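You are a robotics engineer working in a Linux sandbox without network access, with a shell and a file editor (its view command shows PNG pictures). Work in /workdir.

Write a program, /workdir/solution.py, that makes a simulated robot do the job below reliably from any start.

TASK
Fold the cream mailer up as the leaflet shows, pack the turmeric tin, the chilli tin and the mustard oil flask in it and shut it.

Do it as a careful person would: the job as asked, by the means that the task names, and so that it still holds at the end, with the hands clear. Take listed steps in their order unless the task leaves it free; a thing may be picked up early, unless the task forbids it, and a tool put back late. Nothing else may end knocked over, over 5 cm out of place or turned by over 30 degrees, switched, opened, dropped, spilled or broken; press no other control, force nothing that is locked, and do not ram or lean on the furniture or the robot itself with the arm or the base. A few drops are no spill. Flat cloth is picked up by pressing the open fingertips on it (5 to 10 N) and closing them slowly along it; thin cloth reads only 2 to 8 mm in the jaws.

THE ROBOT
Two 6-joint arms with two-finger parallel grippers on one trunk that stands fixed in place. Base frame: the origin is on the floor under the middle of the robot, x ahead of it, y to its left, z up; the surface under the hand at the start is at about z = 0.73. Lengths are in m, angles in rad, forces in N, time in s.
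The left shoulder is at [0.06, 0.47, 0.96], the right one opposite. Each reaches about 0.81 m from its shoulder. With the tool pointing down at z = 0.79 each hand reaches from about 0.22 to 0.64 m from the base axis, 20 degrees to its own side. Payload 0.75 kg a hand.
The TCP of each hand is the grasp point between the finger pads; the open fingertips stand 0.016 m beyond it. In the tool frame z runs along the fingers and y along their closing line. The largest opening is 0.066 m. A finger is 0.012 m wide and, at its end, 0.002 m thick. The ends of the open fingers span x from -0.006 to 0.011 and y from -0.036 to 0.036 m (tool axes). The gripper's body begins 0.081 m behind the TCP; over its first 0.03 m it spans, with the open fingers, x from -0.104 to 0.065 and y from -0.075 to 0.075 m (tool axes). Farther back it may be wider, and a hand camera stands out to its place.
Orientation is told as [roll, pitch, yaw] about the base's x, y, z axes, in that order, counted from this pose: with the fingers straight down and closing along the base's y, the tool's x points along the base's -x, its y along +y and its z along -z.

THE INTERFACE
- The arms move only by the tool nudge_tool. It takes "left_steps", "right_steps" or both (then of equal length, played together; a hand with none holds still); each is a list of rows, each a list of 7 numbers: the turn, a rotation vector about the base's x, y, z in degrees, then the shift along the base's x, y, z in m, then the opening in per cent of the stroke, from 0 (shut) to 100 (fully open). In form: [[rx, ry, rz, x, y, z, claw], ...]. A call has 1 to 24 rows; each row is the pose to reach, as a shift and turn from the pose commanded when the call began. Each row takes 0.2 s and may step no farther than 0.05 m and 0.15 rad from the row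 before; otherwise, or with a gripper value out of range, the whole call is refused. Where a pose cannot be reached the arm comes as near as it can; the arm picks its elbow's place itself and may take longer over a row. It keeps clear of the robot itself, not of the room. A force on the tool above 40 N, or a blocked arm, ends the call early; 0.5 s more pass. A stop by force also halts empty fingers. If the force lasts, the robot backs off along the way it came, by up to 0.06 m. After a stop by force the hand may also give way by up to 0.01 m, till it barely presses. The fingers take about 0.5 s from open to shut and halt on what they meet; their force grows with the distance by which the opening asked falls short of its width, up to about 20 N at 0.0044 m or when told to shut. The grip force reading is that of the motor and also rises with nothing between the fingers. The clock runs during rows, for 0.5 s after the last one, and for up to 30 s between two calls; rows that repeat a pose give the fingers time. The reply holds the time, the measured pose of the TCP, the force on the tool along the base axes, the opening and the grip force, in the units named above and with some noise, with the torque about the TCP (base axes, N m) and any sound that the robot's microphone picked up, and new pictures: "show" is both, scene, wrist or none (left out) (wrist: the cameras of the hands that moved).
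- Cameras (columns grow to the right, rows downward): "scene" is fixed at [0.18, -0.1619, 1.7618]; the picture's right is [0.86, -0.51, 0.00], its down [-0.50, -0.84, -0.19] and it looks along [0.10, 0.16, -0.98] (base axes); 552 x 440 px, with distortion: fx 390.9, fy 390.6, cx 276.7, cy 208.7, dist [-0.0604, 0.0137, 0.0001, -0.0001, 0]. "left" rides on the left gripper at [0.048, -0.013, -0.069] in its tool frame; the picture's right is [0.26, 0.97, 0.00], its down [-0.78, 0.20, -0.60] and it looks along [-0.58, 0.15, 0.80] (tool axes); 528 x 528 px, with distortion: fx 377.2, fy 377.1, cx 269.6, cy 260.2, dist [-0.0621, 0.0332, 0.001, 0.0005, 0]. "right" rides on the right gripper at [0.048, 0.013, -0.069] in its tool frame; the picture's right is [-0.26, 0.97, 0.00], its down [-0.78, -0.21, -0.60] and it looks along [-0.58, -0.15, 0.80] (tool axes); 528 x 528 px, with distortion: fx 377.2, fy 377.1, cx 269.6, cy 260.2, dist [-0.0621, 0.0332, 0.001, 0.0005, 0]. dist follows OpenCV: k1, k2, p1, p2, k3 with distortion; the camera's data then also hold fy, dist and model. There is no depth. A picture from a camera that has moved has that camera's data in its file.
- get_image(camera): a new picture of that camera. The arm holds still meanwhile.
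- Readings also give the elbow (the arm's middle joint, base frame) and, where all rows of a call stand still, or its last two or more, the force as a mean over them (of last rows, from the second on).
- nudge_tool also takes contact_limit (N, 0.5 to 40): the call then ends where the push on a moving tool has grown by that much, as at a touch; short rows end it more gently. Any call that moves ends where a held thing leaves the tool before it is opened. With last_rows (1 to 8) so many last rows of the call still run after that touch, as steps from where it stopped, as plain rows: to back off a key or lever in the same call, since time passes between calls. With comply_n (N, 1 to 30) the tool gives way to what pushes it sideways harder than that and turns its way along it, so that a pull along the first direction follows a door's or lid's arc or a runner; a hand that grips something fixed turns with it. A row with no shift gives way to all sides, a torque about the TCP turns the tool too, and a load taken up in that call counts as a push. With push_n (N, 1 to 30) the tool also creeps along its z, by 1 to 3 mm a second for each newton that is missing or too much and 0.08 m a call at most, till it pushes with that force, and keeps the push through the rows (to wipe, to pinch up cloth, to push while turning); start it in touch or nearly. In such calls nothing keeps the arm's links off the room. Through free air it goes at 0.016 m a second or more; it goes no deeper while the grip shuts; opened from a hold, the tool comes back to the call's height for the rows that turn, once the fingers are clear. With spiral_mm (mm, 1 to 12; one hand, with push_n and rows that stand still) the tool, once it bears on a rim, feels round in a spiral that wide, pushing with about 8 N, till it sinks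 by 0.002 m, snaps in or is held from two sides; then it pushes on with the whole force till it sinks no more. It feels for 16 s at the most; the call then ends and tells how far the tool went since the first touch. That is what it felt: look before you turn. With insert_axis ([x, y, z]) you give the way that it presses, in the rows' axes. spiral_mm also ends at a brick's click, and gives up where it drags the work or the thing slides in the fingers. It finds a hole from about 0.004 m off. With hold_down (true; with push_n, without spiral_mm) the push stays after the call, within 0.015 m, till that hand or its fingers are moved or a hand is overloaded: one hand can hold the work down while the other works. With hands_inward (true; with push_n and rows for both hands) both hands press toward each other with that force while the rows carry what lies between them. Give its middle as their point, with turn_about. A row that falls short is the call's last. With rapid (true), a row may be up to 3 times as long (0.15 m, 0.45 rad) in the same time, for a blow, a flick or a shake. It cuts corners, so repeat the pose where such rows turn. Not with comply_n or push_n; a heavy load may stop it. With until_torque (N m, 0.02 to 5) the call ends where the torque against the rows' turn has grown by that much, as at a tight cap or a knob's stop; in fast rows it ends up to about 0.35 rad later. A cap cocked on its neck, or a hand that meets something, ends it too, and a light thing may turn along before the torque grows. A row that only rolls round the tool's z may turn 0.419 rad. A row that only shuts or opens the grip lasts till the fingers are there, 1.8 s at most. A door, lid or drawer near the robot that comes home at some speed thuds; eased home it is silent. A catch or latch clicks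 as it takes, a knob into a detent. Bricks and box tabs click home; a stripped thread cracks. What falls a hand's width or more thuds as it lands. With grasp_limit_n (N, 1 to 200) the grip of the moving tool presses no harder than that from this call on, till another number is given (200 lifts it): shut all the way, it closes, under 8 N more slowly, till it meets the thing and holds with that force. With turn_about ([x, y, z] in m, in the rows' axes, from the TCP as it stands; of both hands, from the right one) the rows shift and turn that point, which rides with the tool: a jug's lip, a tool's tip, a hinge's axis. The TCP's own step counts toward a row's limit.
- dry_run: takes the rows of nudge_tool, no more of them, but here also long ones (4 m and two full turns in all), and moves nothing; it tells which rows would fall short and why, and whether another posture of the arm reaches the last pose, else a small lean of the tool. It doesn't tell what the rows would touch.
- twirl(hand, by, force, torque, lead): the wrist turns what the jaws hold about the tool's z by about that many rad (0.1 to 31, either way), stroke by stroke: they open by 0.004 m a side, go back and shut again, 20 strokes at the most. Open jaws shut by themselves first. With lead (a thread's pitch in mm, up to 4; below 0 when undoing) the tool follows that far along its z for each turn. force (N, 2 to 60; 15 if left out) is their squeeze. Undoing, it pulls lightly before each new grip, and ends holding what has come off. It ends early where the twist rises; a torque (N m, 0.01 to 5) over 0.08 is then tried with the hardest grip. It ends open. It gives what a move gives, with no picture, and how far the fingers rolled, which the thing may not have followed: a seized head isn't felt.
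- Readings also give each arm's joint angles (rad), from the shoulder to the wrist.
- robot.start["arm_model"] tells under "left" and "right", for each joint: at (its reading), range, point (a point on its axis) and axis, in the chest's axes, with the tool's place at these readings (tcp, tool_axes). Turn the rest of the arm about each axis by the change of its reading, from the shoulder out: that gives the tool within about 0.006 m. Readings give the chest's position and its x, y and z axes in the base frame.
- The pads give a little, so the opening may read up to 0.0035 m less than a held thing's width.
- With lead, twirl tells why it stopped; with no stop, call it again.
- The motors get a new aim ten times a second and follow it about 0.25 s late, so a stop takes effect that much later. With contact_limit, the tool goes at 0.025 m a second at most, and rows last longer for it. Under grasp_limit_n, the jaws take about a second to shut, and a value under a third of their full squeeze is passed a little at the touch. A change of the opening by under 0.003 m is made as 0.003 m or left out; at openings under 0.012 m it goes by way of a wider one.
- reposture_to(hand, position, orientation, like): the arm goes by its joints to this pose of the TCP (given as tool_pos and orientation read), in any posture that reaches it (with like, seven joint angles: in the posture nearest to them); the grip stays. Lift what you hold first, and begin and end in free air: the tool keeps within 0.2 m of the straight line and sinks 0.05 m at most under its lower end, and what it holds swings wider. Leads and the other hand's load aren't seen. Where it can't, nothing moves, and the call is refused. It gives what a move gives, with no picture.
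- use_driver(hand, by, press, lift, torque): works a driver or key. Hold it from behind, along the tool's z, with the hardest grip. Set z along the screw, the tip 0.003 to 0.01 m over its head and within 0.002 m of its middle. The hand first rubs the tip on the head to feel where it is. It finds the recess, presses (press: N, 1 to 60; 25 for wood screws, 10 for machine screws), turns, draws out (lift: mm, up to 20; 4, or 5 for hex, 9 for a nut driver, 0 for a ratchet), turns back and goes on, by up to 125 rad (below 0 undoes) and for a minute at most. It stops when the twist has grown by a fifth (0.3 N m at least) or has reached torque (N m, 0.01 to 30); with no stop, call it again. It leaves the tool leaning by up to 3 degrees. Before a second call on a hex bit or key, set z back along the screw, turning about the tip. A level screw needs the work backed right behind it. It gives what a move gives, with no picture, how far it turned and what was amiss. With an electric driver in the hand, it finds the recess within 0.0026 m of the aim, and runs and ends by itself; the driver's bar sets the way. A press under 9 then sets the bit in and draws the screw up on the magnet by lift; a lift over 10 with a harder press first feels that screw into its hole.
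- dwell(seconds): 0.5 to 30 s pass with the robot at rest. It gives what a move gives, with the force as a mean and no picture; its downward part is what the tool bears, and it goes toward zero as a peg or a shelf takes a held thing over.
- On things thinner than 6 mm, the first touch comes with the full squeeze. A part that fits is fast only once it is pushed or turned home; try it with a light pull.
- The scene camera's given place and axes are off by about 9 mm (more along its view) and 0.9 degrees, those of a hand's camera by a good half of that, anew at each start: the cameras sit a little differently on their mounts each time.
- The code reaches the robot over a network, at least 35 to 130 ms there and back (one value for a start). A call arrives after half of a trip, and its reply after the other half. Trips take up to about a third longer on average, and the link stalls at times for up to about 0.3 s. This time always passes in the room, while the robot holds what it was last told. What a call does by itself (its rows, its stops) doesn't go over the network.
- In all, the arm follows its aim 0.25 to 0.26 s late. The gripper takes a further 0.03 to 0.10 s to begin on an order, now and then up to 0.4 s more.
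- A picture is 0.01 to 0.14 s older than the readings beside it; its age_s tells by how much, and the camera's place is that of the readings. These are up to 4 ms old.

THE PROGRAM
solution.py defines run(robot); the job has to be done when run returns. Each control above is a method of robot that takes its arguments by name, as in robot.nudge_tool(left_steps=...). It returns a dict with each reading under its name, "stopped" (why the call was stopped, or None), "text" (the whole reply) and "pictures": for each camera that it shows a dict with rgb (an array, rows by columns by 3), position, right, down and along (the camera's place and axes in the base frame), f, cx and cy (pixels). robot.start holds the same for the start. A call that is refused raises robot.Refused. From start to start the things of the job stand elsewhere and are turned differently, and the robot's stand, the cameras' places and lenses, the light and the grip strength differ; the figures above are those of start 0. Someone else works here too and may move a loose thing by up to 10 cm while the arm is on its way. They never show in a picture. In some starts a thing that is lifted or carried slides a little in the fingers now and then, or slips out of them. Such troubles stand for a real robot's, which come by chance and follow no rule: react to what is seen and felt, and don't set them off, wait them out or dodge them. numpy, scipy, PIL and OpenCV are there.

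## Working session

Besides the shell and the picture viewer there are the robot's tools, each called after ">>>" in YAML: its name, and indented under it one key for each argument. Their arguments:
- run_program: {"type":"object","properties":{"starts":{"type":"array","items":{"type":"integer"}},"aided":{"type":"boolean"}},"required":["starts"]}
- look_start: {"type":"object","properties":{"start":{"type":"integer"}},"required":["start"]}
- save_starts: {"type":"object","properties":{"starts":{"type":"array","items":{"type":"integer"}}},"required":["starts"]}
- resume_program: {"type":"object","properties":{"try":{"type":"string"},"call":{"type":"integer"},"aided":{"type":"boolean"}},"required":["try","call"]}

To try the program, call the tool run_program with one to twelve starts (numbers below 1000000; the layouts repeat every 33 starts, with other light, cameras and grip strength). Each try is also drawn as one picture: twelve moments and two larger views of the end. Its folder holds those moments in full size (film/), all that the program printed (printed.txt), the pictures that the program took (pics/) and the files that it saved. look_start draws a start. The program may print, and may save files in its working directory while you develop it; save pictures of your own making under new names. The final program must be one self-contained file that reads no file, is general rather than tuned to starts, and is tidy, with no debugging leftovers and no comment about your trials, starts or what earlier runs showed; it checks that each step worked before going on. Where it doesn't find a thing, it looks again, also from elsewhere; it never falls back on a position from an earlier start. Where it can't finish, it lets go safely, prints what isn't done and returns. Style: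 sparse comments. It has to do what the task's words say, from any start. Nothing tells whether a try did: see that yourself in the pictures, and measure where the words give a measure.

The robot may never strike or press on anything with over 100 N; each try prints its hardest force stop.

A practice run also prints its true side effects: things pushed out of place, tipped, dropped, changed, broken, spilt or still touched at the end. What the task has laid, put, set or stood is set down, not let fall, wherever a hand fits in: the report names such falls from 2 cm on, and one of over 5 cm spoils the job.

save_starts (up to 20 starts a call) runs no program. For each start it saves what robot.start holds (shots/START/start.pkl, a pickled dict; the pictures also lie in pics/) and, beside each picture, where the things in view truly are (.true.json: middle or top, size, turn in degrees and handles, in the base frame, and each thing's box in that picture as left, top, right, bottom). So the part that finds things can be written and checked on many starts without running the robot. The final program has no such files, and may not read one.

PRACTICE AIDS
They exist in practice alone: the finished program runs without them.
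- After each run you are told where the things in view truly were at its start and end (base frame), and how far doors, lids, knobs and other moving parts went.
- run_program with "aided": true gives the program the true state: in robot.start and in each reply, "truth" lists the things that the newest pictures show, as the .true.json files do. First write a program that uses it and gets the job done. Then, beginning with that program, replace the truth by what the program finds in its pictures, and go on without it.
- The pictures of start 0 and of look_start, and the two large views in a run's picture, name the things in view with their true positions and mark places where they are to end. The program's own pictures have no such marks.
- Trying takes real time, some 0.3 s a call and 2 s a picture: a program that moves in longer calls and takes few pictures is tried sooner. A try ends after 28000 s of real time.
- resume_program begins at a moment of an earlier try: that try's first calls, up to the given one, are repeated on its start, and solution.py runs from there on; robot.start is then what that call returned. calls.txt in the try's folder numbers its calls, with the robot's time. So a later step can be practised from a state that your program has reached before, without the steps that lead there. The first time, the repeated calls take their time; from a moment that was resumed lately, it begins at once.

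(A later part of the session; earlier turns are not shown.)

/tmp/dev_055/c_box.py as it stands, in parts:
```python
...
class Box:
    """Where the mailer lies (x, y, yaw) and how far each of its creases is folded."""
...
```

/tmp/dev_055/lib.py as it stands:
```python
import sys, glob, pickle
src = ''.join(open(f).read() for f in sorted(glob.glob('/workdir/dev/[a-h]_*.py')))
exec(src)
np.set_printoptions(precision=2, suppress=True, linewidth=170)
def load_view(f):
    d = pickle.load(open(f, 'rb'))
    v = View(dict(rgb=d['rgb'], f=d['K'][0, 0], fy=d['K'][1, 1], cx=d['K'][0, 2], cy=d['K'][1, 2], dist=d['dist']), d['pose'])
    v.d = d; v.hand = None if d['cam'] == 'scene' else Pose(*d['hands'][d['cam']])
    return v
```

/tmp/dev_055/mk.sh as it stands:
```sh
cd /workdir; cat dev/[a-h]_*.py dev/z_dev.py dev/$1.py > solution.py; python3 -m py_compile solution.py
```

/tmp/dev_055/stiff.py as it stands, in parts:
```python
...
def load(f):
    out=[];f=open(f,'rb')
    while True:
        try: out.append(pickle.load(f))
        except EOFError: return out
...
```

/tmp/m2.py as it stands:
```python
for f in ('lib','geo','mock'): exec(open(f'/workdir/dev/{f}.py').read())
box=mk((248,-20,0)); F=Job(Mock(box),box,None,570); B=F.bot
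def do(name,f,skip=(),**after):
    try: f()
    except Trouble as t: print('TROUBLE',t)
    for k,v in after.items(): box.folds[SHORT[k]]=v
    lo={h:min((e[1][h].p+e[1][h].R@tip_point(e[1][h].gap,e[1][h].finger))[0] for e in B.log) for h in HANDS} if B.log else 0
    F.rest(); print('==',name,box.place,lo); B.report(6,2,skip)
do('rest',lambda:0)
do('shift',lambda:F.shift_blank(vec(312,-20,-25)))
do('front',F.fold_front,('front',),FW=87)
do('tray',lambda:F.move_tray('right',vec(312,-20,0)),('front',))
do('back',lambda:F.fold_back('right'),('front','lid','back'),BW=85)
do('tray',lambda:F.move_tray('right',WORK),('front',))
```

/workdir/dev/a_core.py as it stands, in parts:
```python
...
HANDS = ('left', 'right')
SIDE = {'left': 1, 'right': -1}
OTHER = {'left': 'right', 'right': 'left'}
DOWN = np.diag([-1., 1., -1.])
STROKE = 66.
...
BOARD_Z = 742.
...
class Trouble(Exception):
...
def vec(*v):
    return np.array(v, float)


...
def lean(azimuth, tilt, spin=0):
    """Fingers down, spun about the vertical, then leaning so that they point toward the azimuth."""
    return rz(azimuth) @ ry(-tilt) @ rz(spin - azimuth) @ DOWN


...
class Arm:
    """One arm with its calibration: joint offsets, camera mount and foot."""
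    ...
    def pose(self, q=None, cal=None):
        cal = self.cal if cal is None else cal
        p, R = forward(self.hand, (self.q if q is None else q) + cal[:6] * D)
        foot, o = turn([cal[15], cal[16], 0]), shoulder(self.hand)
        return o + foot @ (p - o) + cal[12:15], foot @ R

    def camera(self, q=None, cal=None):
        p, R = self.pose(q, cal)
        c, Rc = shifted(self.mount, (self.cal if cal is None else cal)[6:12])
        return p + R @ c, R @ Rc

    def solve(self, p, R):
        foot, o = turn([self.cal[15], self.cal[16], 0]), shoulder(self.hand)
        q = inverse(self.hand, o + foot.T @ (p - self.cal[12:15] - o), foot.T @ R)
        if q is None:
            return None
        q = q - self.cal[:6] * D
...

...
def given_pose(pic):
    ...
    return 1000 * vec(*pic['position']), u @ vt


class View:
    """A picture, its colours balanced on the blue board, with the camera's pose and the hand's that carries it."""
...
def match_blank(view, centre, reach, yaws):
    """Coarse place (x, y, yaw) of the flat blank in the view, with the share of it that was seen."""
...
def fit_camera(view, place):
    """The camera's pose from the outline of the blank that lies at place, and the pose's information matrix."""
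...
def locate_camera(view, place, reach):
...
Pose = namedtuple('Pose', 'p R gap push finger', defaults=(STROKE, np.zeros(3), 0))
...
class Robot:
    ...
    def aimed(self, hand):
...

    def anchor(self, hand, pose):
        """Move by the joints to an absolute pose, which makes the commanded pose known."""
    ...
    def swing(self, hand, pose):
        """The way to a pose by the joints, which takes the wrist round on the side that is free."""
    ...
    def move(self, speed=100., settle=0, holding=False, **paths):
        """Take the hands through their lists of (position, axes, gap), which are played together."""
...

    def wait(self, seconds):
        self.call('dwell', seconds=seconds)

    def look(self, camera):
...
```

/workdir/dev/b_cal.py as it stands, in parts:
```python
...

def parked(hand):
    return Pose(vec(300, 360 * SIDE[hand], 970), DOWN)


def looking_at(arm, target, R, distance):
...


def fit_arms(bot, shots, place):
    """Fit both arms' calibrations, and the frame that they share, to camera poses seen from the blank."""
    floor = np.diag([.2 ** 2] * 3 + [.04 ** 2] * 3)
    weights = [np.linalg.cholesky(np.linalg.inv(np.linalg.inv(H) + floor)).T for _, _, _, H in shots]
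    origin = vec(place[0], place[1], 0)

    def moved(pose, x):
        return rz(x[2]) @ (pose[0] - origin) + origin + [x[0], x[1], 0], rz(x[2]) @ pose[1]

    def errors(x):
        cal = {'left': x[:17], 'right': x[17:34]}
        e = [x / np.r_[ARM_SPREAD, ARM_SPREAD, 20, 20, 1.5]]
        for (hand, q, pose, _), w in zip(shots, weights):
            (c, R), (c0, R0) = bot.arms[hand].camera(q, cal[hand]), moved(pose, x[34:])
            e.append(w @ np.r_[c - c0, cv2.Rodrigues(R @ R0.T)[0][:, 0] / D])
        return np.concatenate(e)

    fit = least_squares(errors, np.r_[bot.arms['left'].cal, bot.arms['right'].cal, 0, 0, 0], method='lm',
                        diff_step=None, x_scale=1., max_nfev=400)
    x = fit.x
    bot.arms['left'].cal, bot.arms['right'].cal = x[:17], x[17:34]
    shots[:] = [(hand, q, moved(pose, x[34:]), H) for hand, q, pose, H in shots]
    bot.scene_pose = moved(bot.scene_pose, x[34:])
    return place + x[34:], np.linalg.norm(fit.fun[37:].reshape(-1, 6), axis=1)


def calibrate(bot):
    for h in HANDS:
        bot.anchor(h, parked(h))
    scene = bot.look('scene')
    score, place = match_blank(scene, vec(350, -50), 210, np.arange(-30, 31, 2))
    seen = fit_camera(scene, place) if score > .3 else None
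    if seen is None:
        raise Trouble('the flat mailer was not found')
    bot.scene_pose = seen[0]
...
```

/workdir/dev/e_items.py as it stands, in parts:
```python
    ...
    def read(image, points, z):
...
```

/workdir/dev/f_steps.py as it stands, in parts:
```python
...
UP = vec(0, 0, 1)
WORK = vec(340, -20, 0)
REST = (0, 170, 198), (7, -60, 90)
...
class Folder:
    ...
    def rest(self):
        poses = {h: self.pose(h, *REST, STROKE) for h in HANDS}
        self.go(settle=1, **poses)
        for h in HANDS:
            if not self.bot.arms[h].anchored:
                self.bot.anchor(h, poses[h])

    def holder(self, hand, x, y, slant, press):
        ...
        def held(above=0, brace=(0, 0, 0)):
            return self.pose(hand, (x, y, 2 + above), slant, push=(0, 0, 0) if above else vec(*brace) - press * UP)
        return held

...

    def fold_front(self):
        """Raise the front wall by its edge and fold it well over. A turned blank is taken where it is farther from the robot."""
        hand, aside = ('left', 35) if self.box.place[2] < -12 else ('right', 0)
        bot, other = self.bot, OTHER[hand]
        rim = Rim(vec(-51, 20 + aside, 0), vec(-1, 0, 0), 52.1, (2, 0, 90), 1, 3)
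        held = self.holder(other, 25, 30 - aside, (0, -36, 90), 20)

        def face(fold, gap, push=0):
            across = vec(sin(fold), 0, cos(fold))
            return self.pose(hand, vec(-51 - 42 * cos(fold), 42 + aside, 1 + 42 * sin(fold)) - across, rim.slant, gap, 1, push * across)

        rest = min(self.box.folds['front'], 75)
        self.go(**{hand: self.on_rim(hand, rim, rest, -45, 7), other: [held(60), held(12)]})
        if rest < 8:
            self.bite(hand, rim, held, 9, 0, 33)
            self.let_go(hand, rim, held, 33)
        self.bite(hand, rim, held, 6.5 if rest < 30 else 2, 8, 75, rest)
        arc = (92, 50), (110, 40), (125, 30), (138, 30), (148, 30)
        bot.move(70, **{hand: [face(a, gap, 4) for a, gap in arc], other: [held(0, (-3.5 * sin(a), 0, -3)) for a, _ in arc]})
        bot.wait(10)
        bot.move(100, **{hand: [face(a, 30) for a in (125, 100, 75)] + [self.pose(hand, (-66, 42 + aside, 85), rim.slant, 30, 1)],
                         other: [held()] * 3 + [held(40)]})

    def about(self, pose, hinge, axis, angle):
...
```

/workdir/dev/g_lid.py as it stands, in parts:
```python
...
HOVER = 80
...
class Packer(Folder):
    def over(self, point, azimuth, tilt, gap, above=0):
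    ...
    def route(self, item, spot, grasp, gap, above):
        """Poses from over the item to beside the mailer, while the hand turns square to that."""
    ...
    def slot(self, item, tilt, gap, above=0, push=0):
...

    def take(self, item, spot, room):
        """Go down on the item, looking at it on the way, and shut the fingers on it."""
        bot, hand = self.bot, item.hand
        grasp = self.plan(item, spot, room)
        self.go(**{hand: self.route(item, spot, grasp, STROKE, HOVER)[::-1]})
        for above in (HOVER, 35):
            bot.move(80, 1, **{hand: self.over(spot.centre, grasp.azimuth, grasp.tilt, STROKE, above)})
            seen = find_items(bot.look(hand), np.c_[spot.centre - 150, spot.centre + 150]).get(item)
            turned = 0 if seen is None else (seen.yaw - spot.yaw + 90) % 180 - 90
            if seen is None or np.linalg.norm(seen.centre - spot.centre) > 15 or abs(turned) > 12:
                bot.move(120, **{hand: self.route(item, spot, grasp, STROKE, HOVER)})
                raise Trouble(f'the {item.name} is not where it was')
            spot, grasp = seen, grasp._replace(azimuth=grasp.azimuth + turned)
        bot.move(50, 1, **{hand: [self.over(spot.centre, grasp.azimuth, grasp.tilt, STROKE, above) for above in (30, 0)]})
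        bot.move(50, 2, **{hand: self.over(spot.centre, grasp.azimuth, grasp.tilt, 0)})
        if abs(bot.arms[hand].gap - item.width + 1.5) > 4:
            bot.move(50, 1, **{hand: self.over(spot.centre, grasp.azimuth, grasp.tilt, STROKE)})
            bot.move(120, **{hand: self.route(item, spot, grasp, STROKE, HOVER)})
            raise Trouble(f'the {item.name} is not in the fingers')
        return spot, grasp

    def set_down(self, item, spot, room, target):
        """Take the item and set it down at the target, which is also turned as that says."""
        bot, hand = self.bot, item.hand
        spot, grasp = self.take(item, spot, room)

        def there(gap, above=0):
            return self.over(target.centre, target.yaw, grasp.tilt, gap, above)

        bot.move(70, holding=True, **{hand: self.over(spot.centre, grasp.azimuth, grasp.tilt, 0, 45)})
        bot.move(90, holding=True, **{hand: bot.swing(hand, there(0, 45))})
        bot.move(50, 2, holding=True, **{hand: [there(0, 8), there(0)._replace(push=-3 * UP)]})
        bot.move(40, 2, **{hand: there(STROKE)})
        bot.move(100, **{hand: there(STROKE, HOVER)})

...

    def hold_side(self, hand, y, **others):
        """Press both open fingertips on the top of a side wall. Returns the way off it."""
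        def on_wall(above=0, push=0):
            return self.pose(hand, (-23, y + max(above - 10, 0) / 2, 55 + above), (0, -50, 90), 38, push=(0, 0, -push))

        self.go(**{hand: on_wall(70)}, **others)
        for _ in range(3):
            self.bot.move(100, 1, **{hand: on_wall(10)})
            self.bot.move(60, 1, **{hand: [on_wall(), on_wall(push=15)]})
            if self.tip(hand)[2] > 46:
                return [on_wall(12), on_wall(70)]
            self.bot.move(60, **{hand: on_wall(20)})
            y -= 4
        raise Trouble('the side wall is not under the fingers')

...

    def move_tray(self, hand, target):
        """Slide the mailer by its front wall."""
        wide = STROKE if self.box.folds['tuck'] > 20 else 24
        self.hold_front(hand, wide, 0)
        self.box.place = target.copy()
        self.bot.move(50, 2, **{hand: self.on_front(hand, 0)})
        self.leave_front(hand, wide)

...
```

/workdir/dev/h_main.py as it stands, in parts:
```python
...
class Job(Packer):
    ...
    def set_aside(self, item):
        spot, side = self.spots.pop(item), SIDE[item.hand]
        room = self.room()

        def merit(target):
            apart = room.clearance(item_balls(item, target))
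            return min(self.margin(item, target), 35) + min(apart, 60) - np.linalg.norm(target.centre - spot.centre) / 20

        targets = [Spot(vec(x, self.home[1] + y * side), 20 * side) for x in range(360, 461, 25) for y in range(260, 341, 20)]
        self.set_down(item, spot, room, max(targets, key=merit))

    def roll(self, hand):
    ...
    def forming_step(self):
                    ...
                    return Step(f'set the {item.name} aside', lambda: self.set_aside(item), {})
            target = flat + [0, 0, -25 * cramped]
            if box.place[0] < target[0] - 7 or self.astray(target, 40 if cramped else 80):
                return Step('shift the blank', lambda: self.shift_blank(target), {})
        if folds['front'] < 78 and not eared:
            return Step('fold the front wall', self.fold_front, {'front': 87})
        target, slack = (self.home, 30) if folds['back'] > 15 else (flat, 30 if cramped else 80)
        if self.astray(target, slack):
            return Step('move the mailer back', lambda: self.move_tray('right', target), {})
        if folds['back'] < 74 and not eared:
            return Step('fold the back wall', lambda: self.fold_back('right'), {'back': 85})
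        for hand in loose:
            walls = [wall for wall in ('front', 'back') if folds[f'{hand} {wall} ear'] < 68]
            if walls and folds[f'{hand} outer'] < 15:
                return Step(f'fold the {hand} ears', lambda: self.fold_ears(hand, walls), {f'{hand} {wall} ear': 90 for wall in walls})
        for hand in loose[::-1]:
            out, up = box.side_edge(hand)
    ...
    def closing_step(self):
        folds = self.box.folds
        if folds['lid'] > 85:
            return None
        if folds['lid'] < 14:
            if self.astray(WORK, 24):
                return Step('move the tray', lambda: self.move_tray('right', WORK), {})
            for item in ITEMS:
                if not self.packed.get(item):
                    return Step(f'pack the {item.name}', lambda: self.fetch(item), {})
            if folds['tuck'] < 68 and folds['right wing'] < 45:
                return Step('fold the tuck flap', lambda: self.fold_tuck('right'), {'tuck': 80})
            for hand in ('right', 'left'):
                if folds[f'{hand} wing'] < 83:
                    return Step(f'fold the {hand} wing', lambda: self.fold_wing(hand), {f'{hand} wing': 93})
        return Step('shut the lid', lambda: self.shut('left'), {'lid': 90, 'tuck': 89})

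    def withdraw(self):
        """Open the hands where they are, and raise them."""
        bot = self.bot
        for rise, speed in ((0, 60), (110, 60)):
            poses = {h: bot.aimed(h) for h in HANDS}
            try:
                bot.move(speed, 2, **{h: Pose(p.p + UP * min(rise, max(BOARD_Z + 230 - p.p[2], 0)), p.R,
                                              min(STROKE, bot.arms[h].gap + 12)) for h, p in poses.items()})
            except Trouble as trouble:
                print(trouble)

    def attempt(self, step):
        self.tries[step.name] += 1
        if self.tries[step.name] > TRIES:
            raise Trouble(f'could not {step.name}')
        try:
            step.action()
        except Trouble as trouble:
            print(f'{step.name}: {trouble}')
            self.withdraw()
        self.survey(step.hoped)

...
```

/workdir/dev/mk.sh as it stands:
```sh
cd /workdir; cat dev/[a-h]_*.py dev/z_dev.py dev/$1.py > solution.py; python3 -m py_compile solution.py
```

```bash
cd /workdir; python3 - <<'E'
s=open('dev/f_steps.py').read()
a="        poses = {h: self.pose(h, *REST, STROKE) for h in HANDS}\n"
assert a in s
s=s.replace(a,"        square = Box((np.clip(self.box.place[0], 300, 410), np.clip(self.box.place[1], -140, 100), 0))\n        poses = {h: square.pose(h, *REST, STROKE) for h in HANDS}\n")
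open('dev/f_steps.py','w').write(s)
E
python3 /tmp/m2.py 2>&1 | cut -c1-260
```

```text
== rest [248. -20.   0.] 0
time 4.1 calls 1
  JUMP 5 right [ 0.   -0.06  0.   -0.43 -0.03  0.43]
  JUMP 5 right [ 0.   -0.06 -0.   -0.64 -0.    0.64]
  JUMP 5 right [ 0.   -0.06 -0.01 -0.5   0.03  0.5 ]
== shift [312. -20. -25.] {'left': np.float64(263.0), 'right': np.float64(262.99999999999994)}
4 shift_blank (20) q5 0.15 q6 1.31 -3 R:rail/plate@19
5 shift_blank (5) q5 0.09 q6 2.44 0 R:rail/plate@0
6 rest (11) q5 0.25 q6 2.34 
time 17.3 calls 6
  JUMP 7 right [ 0.    0.06  0.    0.35 -0.04 -0.36]
  JUMP 7 right [-0.    0.06 -0.01  0.55 -0.02 -0.55]
  JUMP 16 right [ 0.   -0.04  0.01 -0.32 -0.    0.32]
  JUMP 16 right [ 0.   -0.04  0.   -0.32  0.01  0.32]
== front [312. -20. -25.] {'left': np.float64(230.4811988375775), 'right': np.float64(313.6998164296663)}
7 fold_front (14) q5 0.09 q6 2.26 
8 bite (5) q5 0.09 q6 2.26 
9 bite (5) q5 0.10 q6 2.25 
10 bite (4) q5 0.10 q6 2.25 
11 let_go (3) q5 0.10 q6 2.27 6 L:rail/plate@2
12 bite (2) q5 0.10 q6 2.26 
13 bite (4) q5 0.10 q6 2.25 
14 bite (7) q5 0.10 q6 2.25 
15 fold_front (6) q5 0.10 q6 2.17 7 L:cam/R:cam@5
16 fold_front (6) q5 0.10 q6 2.18 
17 rest (12) q5 0.19 q6 2.06 
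time 48.8 calls 17
  LEANED right [242. -35. 876.] [ 1.18  0.3   1.79 -0.02  0.76 -3.08]
TROUBLE the right hand cannot reach its place
== tray [312. -20. -25.] 0
time 49.8 calls 18
  JUMP 19 right [-0.01  0.09 -0.06 -0.39  0.    0.39]
  JUMP 22 right [-0.06 -0.03  0.    5.28 -0.05  1.01]
  JUMP 22 right [-0.06 -0.02 -0.   -0.92  0.06  0.92]
  JUMP 23 right [ 0.03  0.01  0.    0.55 -0.04 -0.55]
  JUMP 23 right [ 0.03  0.02 -0.   -5.49  0.   -0.8 ]
  JUMP 23 right [ 0.03  0.02 -0.    0.48  0.04 -0.48]
  JUMP 24 right [ 0.01 -0.11  0.06  0.44 -0.   -0.43]
== back [312. -20. -25.] {'left': np.float64(312.0), 'right': np.float64(215.86660697148625)}
19 crease_back (53) q5 0.10 q6 1.54 -15 R:d405/plate@52; -7 R:rail/plate@52; -5 R:f-1/plate@50
20 crease_back (2) q5 0.12 q6 0.80 -15 R:d405/plate@0; -7 R:rail/plate@0; 1 R:f+1/right front ear@1; 1 R:f-1/right front ear@1; 4 R:f-1/plate@0
21 crease_back (17) q5 0.12 q6 1.09 -15 R:d405/plate@0; -7 R:rail/plate@0; 1 R:f+1/right front ear@0; 1 R:f-1/right front ear@0
22 crease_back (12) q5 0.08 q6 1.94 -14 R:d405/plate@0; 5 R:f-1/right front ear@0
23 crease_back (17) q5 0.08 q6 1.89 -15 R:d405/plate@10; -7 R:rail/plate@10; 1 R:f+1/right front ear@10; 1 R:f-1/right front ear@10
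24 crease_back (5) q5 0.10 q6 1.54 -15 R:d405/plate@0; -7 R:rail/plate@0; -6 R:f-1/plate@2
25 fold_back (63) q5 0.11 q6 1.96 
time 115.2 calls 31
  LEANED right [242. -35. 876.] [ 1.18  0.3   1.79 -0.02  0.76 -3.08]
TROUBLE the right hand cannot reach its place
== tray [312. -20. -25.] 0
time 116.3 calls 32
```

```bash
cd /workdir; python3 - <<'E'
def sub(f,*pairs):
    s=open(f).read()
    for a,b in pairs:
        assert s.count(a)==1,(f,a,s.count(a))
        s=s.replace(a,b)
    open(f,'w').write(s)
sub('dev/f_steps.py',('''            return self.pose(hand, (x, y, 2 + above), slant, push=(0, 0, 0) if above else vec(*brace) - press * UP)
''','''            pose = self.pose(hand, (x, y, 2 + above), slant, push=(0, 0, 0) if above else vec(*brace) - press * UP)
            return self.about(pose, (x, y * SIDE[hand], 0), UP, np.clip(self.box.place[2], -5, 5) - self.box.place[2])
'''),
('''        """Raise the front wall by its edge and fold it well over. A turned blank is taken where it is farther from the robot."""
        hand, aside = ('left', 35) if self.box.place[2] < -12 else ('right', 0)
        bot, other = self.bot, OTHER[hand]
''','''        """Raise the front wall by its edge and fold it well over."""
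        hand = self.front_hand()
        bot, other, aside = self.bot, OTHER[hand], 35 if self.box.place[2] < -12 else 0
'''),
('''    def fold_front(self):
''','''    def front_hand(self):
        """A turned mailer is taken on the side that is farther from the robot."""
        return 'left' if self.box.place[2] < -12 else 'right'

    def fold_front(self):
'''))
sub('dev/g_lid.py',("    def move_tray(self, hand, target):","    def move_tray(self, target):"),
("        wide = STROKE if self.box.folds['tuck'] > 20 else 24\n","        hand, wide = self.front_hand(), STROKE if self.box.folds['tuck'] > 20 else 24\n"))
sub('dev/h_main.py',("self.move_tray('right', target)","self.move_tray(target)"),("self.move_tray('right', WORK)","self.move_tray(WORK)"))
E
sed -i "s/move_tray('right',/move_tray(/" /tmp/m1.py /tmp/m2.py; python3 /tmp/m2.py 2>&1 | cut -c1-260; python3 /tmp/m1.py "(340,-20,0)" | grep -E "JUMP|LEAN|TROUBLE|==" 
```

```text
== rest [248. -20.   0.] 0
time 4.1 calls 1
== shift [312. -20. -25.] {'left': np.float64(263.0), 'right': np.float64(262.99999999999994)}
time 16.1 calls 6
== front [312. -20. -25.] {'left': np.float64(230.4811988375775), 'right': np.float64(314.9050126120826)}
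11 let_go (3) q5 0.36 q6 2.27 6 L:rail/plate@2
15 fold_front (6) q5 0.36 q6 2.17 7 L:cam/R:cam@5
time 48.0 calls 17
== tray [312. -20.   0.] {'left': np.float64(254.6), 'right': np.float64(312.0)}
time 61.7 calls 23
== back [312. -20.   0.] {'left': np.float64(300.0), 'right': np.float64(256.2897639381351)}
24 crease_back (9) q5 0.31 q6 1.22 4 R:rail/plate@8
25 crease_back (2) q5 0.31 q6 0.91 1 R:f+1/right front ear@1; 1 R:f-1/right front ear@1; 4 R:rail/plate@0
26 crease_back (11) q5 0.31 q6 1.18 1 R:f+1/right front ear@0; 1 R:f-1/right front ear@0; 4 R:rail/plate@0
27 crease_back (12) q5 0.39 q6 2.09 5 R:f-1/right front ear@0
28 crease_back (17) q5 0.31 q6 2.00 1 R:f+1/right front ear@10; 1 R:f-1/right front ear@10; 4 R:rail/plate@10
29 crease_back (5) q5 0.31 q6 1.22 4 R:rail/plate@0
time 106.5 calls 36
== tray [340. -20.   0.] {'left': np.float64(312.0), 'right': np.float64(254.6)}
time 118.8 calls 42
== rest
== front
== back
== ears
  JUMP 40 left [ 0.07 -0.09 -0.03 -0.29  0.01  0.33]
  JUMP 40 left [ 0.1  -0.1   0.   -0.28 -0.02  0.34]
== ears
== raise
== raise
== roll
== roll
== tray
  JUMP 113 right [-0.05  0.02 -0.1  -0.25  0.01  0.37]
  JUMP 113 right [-0.04  0.04 -0.1  -0.21  0.06  0.33]
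== tuck
== wing
== wing
== shut
```

```bash
cd /workdir; grep -h "^calibration" runs/05[2-7]*/printed.txt | cut -c1-150; python3 - <<'E'
def sub(f,*pairs):
    s=open(f).read()
    for a,b in pairs:
        assert s.count(a)==1,(f,a,s.count(a))
        s=s.replace(a,b)
    open(f,'w').write(s)
s=open('dev/b_cal.py').read()
a=s.index("def calibrate(bot):")
s=s[:a]+'''def look_round(bot, hand, place):
    """Pictures of the blank from many postures of an arm, each with the camera's pose and its information matrix."""
    arm, s, found = bot.arms[hand], SIDE[hand], []
    for x, y, azimuth, tilt, spin, distance in (
            (20, 90, -90, 30, 0, 260), (20, 70, -90, 5, -90, 250), (20, 110, -50, 5, -45, 210),
            (10, 110, 0, -20, 0, 240), (90, 100, 0, 5, 0, 220), (30, 70, -50, 25, 85, 270), (0, 100, -60, 15, 45, 210)):
        target = vec(place[0] + x, place[1] + y * s, BOARD_Z)
        options = [looking_at(arm, target + [-.5 * k, s * k, 0], lean(azimuth * s, tilt + k / 5, spin * s), distance)
                   for k in (0, 15, 30, 45, 60, 75)]
        options = [o for o in options if arm.solve(o.p + [8, -8 * s, 0], o.R) is not None]
        if options:
            bot.move(140, 2, **{hand: options[0]})
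            view = bot.look(hand)
            if seen := locate_camera(view, place, 45):
                found.append((hand, view, *seen))
    bot.move(140, **{hand: parked(hand)})
    return found


def calibrate(bot):
    """Find the flat blank and calibrate on it. Returns its place and the views, the scene's last."""
    for aside in (0, 60, 120):
        bot.scene_pose = given_pose(bot.robot.start['pictures']['scene'])
        for h in HANDS:
            bot.arms[h].cal = np.zeros(17)
            bot.anchor(h, parked(h, aside))
        scene = bot.look('scene')
        score, place = match_blank(scene, vec(350, -50), 210, np.arange(-30, 31, 2))
        seen = fit_camera(scene, place) if score > .3 else None
        if seen is None:
            continue
        bot.scene_pose = seen[0]
        shots = look_round(bot, 'left', place) + look_round(bot, 'right', place)
        if min(sum(hand == h for hand, *_ in shots) for h in HANDS) < 4:
            continue
        place, misfit = fit_arms(bot, shots, place)
        print('calibration', place, misfit.round(1))
        if misfit.max() < 6:
            for hand, view, _, _ in shots:
                view.pose = bot.arms[hand].camera(view.q)
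            scene.pose = bot.scene_pose
            return place, [View(bot.robot.start['pictures']['scene'], scene.pose), *(shot[1] for shot in shots), scene]
    raise Trouble('the flat mailer was not found')
'''
open('dev/b_cal.py','w').write(s)
sub('dev/b_cal.py',("def parked(hand):\n    return Pose(vec(300, 360 * SIDE[hand], 970), DOWN)","def parked(hand, aside=0):\n    return Pose(vec(300, (360 + aside) * SIDE[hand], 970), DOWN)"),
("        for (hand, q, pose, _), w in zip(shots, weights):\n            (c, R), (c0, R0) = bot.arms[hand].camera(q, cal[hand])","        for (hand, view, pose, _), w in zip(shots, weights):\n            (c, R), (c0, R0) = bot.arms[hand].camera(view.q, cal[hand])"),
("    shots[:] = [(hand, q, moved(pose, x[34:]), H) for hand, q, pose, H in shots]\n",""),
('''    fit = least_squares(errors, np.r_[bot.arms['left'].cal, bot.arms['right'].cal, 0, 0, 0], method='lm',
                        diff_step=None, x_scale=1., max_nfev=400)
''','''    fit = least_squares(errors, np.zeros(37), method='lm', x_scale=1., max_nfev=400)
'''))
s=open('dev/h_main.py').read()
a=s.index("    def withdraw(self):"); b=s.index("    def attempt(")
s=s[:a]+s[b:]
open('dev/h_main.py','w').write(s)
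sub('dev/h_main.py',("            self.withdraw()\n","            self.bot.withdraw()\n"),
("    except Trouble as trouble:\n        print(f'Not done: {trouble}.')","    except Trouble as trouble:\n        bot.withdraw()\n        print(f'Not done: {trouble}.')"))
sub('dev/a_core.py',("    def wait(self, seconds):",'''    def withdraw(self):
        """Open the hands a little where they are, and raise them."""
        poses = {h: self.aimed(h) for h in HANDS}
        for rise in (0, 110):
            try:
                self.move(60, 2, **{h: Pose(p.p + [0, 0, np.clip(BOARD_Z + 230 - p.p[2], 0, rise)], p.R,
                                            min(STROKE, self.arms[h].gap + 12)) for h, p in poses.items()})
            except Trouble as trouble:
                print(trouble)

    def wait(self, seconds):'''))
E
python3 - <<'E'
exec(open('/workdir/dev/lib.py').read())
st=pickle.load(open('/workdir/shots/0/start.pkl','rb'))
for h in HANDS:
    a=Arm(h,st); print([a.solve(*parked(h,k)[:2]) is not None for k in (0,60,120)])
E
sh dev/mk.sh full; python3 -m pyflakes solution.py 2>&1 | head; grep -n "\.packed" solution.py
```

```text
calibration [345.76 -18.41   0.31] [0.6 0.4 0.7 0.7 1.9 1.6 1.6 1.  0.7 0.9 0.2 1.1 1.5 1. ]
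calibration [297.04 -74.35  -0.8 ] [0.6 1.  1.  1.1 1.9 1.2 1.6 1.1 1.  1.1 0.6 1.5 1.7 1.4]
calibration [ 393.31 -122.39   -0.01] [1.3 1.4 1.  0.9 1.5 1.2 1.2 1.1 0.9 0.9 0.7 1.4 0.6 0.7]
calibration [297.  -73.8  -0.8] [0.9 0.9 1.1 0.9 2.2 1.3 1.3 0.8 0.7 1.3 1.2 1.9 0.8 1.2]
calibration [346.05 -20.47   0.01] [1.  1.5 1.3 0.9 1.8 1.5 0.9 1.  0.9 0.9 0.8 1.9 1.2 1.2]
calibration [ 393.31 -122.53    0.01] [1.7 1.5 1.  1.2 1.8 1.6 1.5 0.8 0.8 1.1 0.7 1.4 1.4 1.3]
calibration [349.57 -69.06  -0.22] [1.  0.6 2.  0.8 2.  1.6 0.7 0.5 0.9 0.8 0.4 1.5 0.5 0.6]
calibration [ 346.64 -123.97   -0.35] [1.5 0.4 1.  1.7 1.9 0.7 1.6 0.8 1.1 0.7 1.  1.3 1.2 0.7]
calibration [ 347.37 -124.11   -0.37] [1.2 0.4 1.7 1.8 2.2 1.1 1.1 0.8 0.9 0.7 0.7 0.7 1.3 0.7]
calibration [346.65 -18.91   0.1 ] [0.6 1.  1.1 1.1 1.1 0.3 1.5 1.2 0.9 0.7 0.9 1.5 1.1 0.5]
calibration [ 394.9  -121.67    0.16] [1.3 0.5 1.5 1.5 2.1 1.8 1.8 0.4 1.1 0.6 0.6 1.1 1.  0.8]
calibration [349.81 -69.63  -0.27] [0.6 1.1 2.1 0.6 1.3 1.8 0.6 1.2 1.1 1.  0.5 1.8 1.6 0.8]
[True, True, True]
[True, True, True]
python3.13: No module named pyflakes
1527:        self.spots, self.packed, self.clicked, self.tries = {}, {}, set(), Counter()
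1533:                self.packed[item] = (np.abs(self.box.local('left', vec(*spot.centre, 0))[:2]) < [34, 72]).all()
1576:        if not self.packed[item]:
1651:                if not self.packed.get(item):
1789:    job.packed = {it: (np.abs(box.local('left', vec(*sp.centre, 0))[:2]) < [34, 72]).all() for it, sp in job.spots.items()}
```

```bash
cd /workdir; python3 - <<'E'
s=open('dev/g_lid.py').read()
a=s.index("    def set_down(self"); b=s.index("    def hold_side(")
s=s[:a]+'''    def set_down(self, item, centre, azimuth, tilt, height):
        """Raise the held item to that height over the board, carry it to a place and set it down there."""
        bot, hand = self.bot, item.hand

        def there(gap, above=0):
            return self.over(centre, azimuth, tilt, gap, above)

        now = bot.aimed(hand)
        bot.move(70, holding=True, **{hand: Pose(now.p + UP * max(there(0, height).p[2] - now.p[2], 0), now.R, 0)})
        bot.move(90, holding=True, **{hand: bot.swing(hand, there(0, height))})
        bot.move(50, 2, holding=True, **{hand: [there(0, 8), there(0)._replace(push=-3 * UP)]})
        bot.move(40, 2, **{hand: there(STROKE)})
        bot.move(100, **{hand: there(STROKE, HOVER)})

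    def pack(self, item, spot, room):
        bot, hand = self.bot, item.hand
        spot, grasp = self.take(item, spot, room)
        tilt = np.clip(grasp.tilt, 12, 16)
        beside = self.pose(hand, (-15, 160, 76), (tilt, 0, -180))
        try:
            bot.move(90, holding=True, **{hand: self.route(item, spot, grasp, 0, grasp.lift) + [beside, self.slot(item, tilt, 0, 62)]})
            bot.move(50, 2, holding=True, **{hand: [self.slot(item, tilt, 0, 10), self.slot(item, tilt, 0, 0, 3)]})
        except Trouble:
            if self.holds(item):
                self.set_down(item, spot.centre, grasp.azimuth, grasp.tilt, 66)
            raise
        gap = item.width + 5
        bot.move(40, 2, **{hand: self.slot(item, tilt, gap)})
        bot.move(100, **{hand: [self.slot(item, tilt, gap, 90), self.pose(hand, (-25, 190, 150), (tilt, -10, -180), gap)]})

'''+s[b:]
s=s.replace("        if abs(bot.arms[hand].gap - item.width + 1.5) > 4:\n","        if not self.holds(item):\n")
s=s.replace("    def take(self, item, spot, room):","    def holds(self, item):\n        return abs(self.bot.arms[item.hand].gap - item.width + 1.5) < 4\n\n    def take(self, item, spot, room):")
open('dev/g_lid.py','w').write(s)
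s=open('dev/h_main.py').read()
a="        self.set_down(item, spot, room, max(targets, key=merit))\n"
assert a in s
s=s.replace(a,"        target, (_, grasp) = max(targets, key=merit), self.take(item, spot, room)\n        self.set_down(item, target.centre, target.yaw, grasp.tilt, 45)\n")
open('dev/h_main.py','w').write(s)
E
sh dev/mk.sh full
```

```text
(no output)
```

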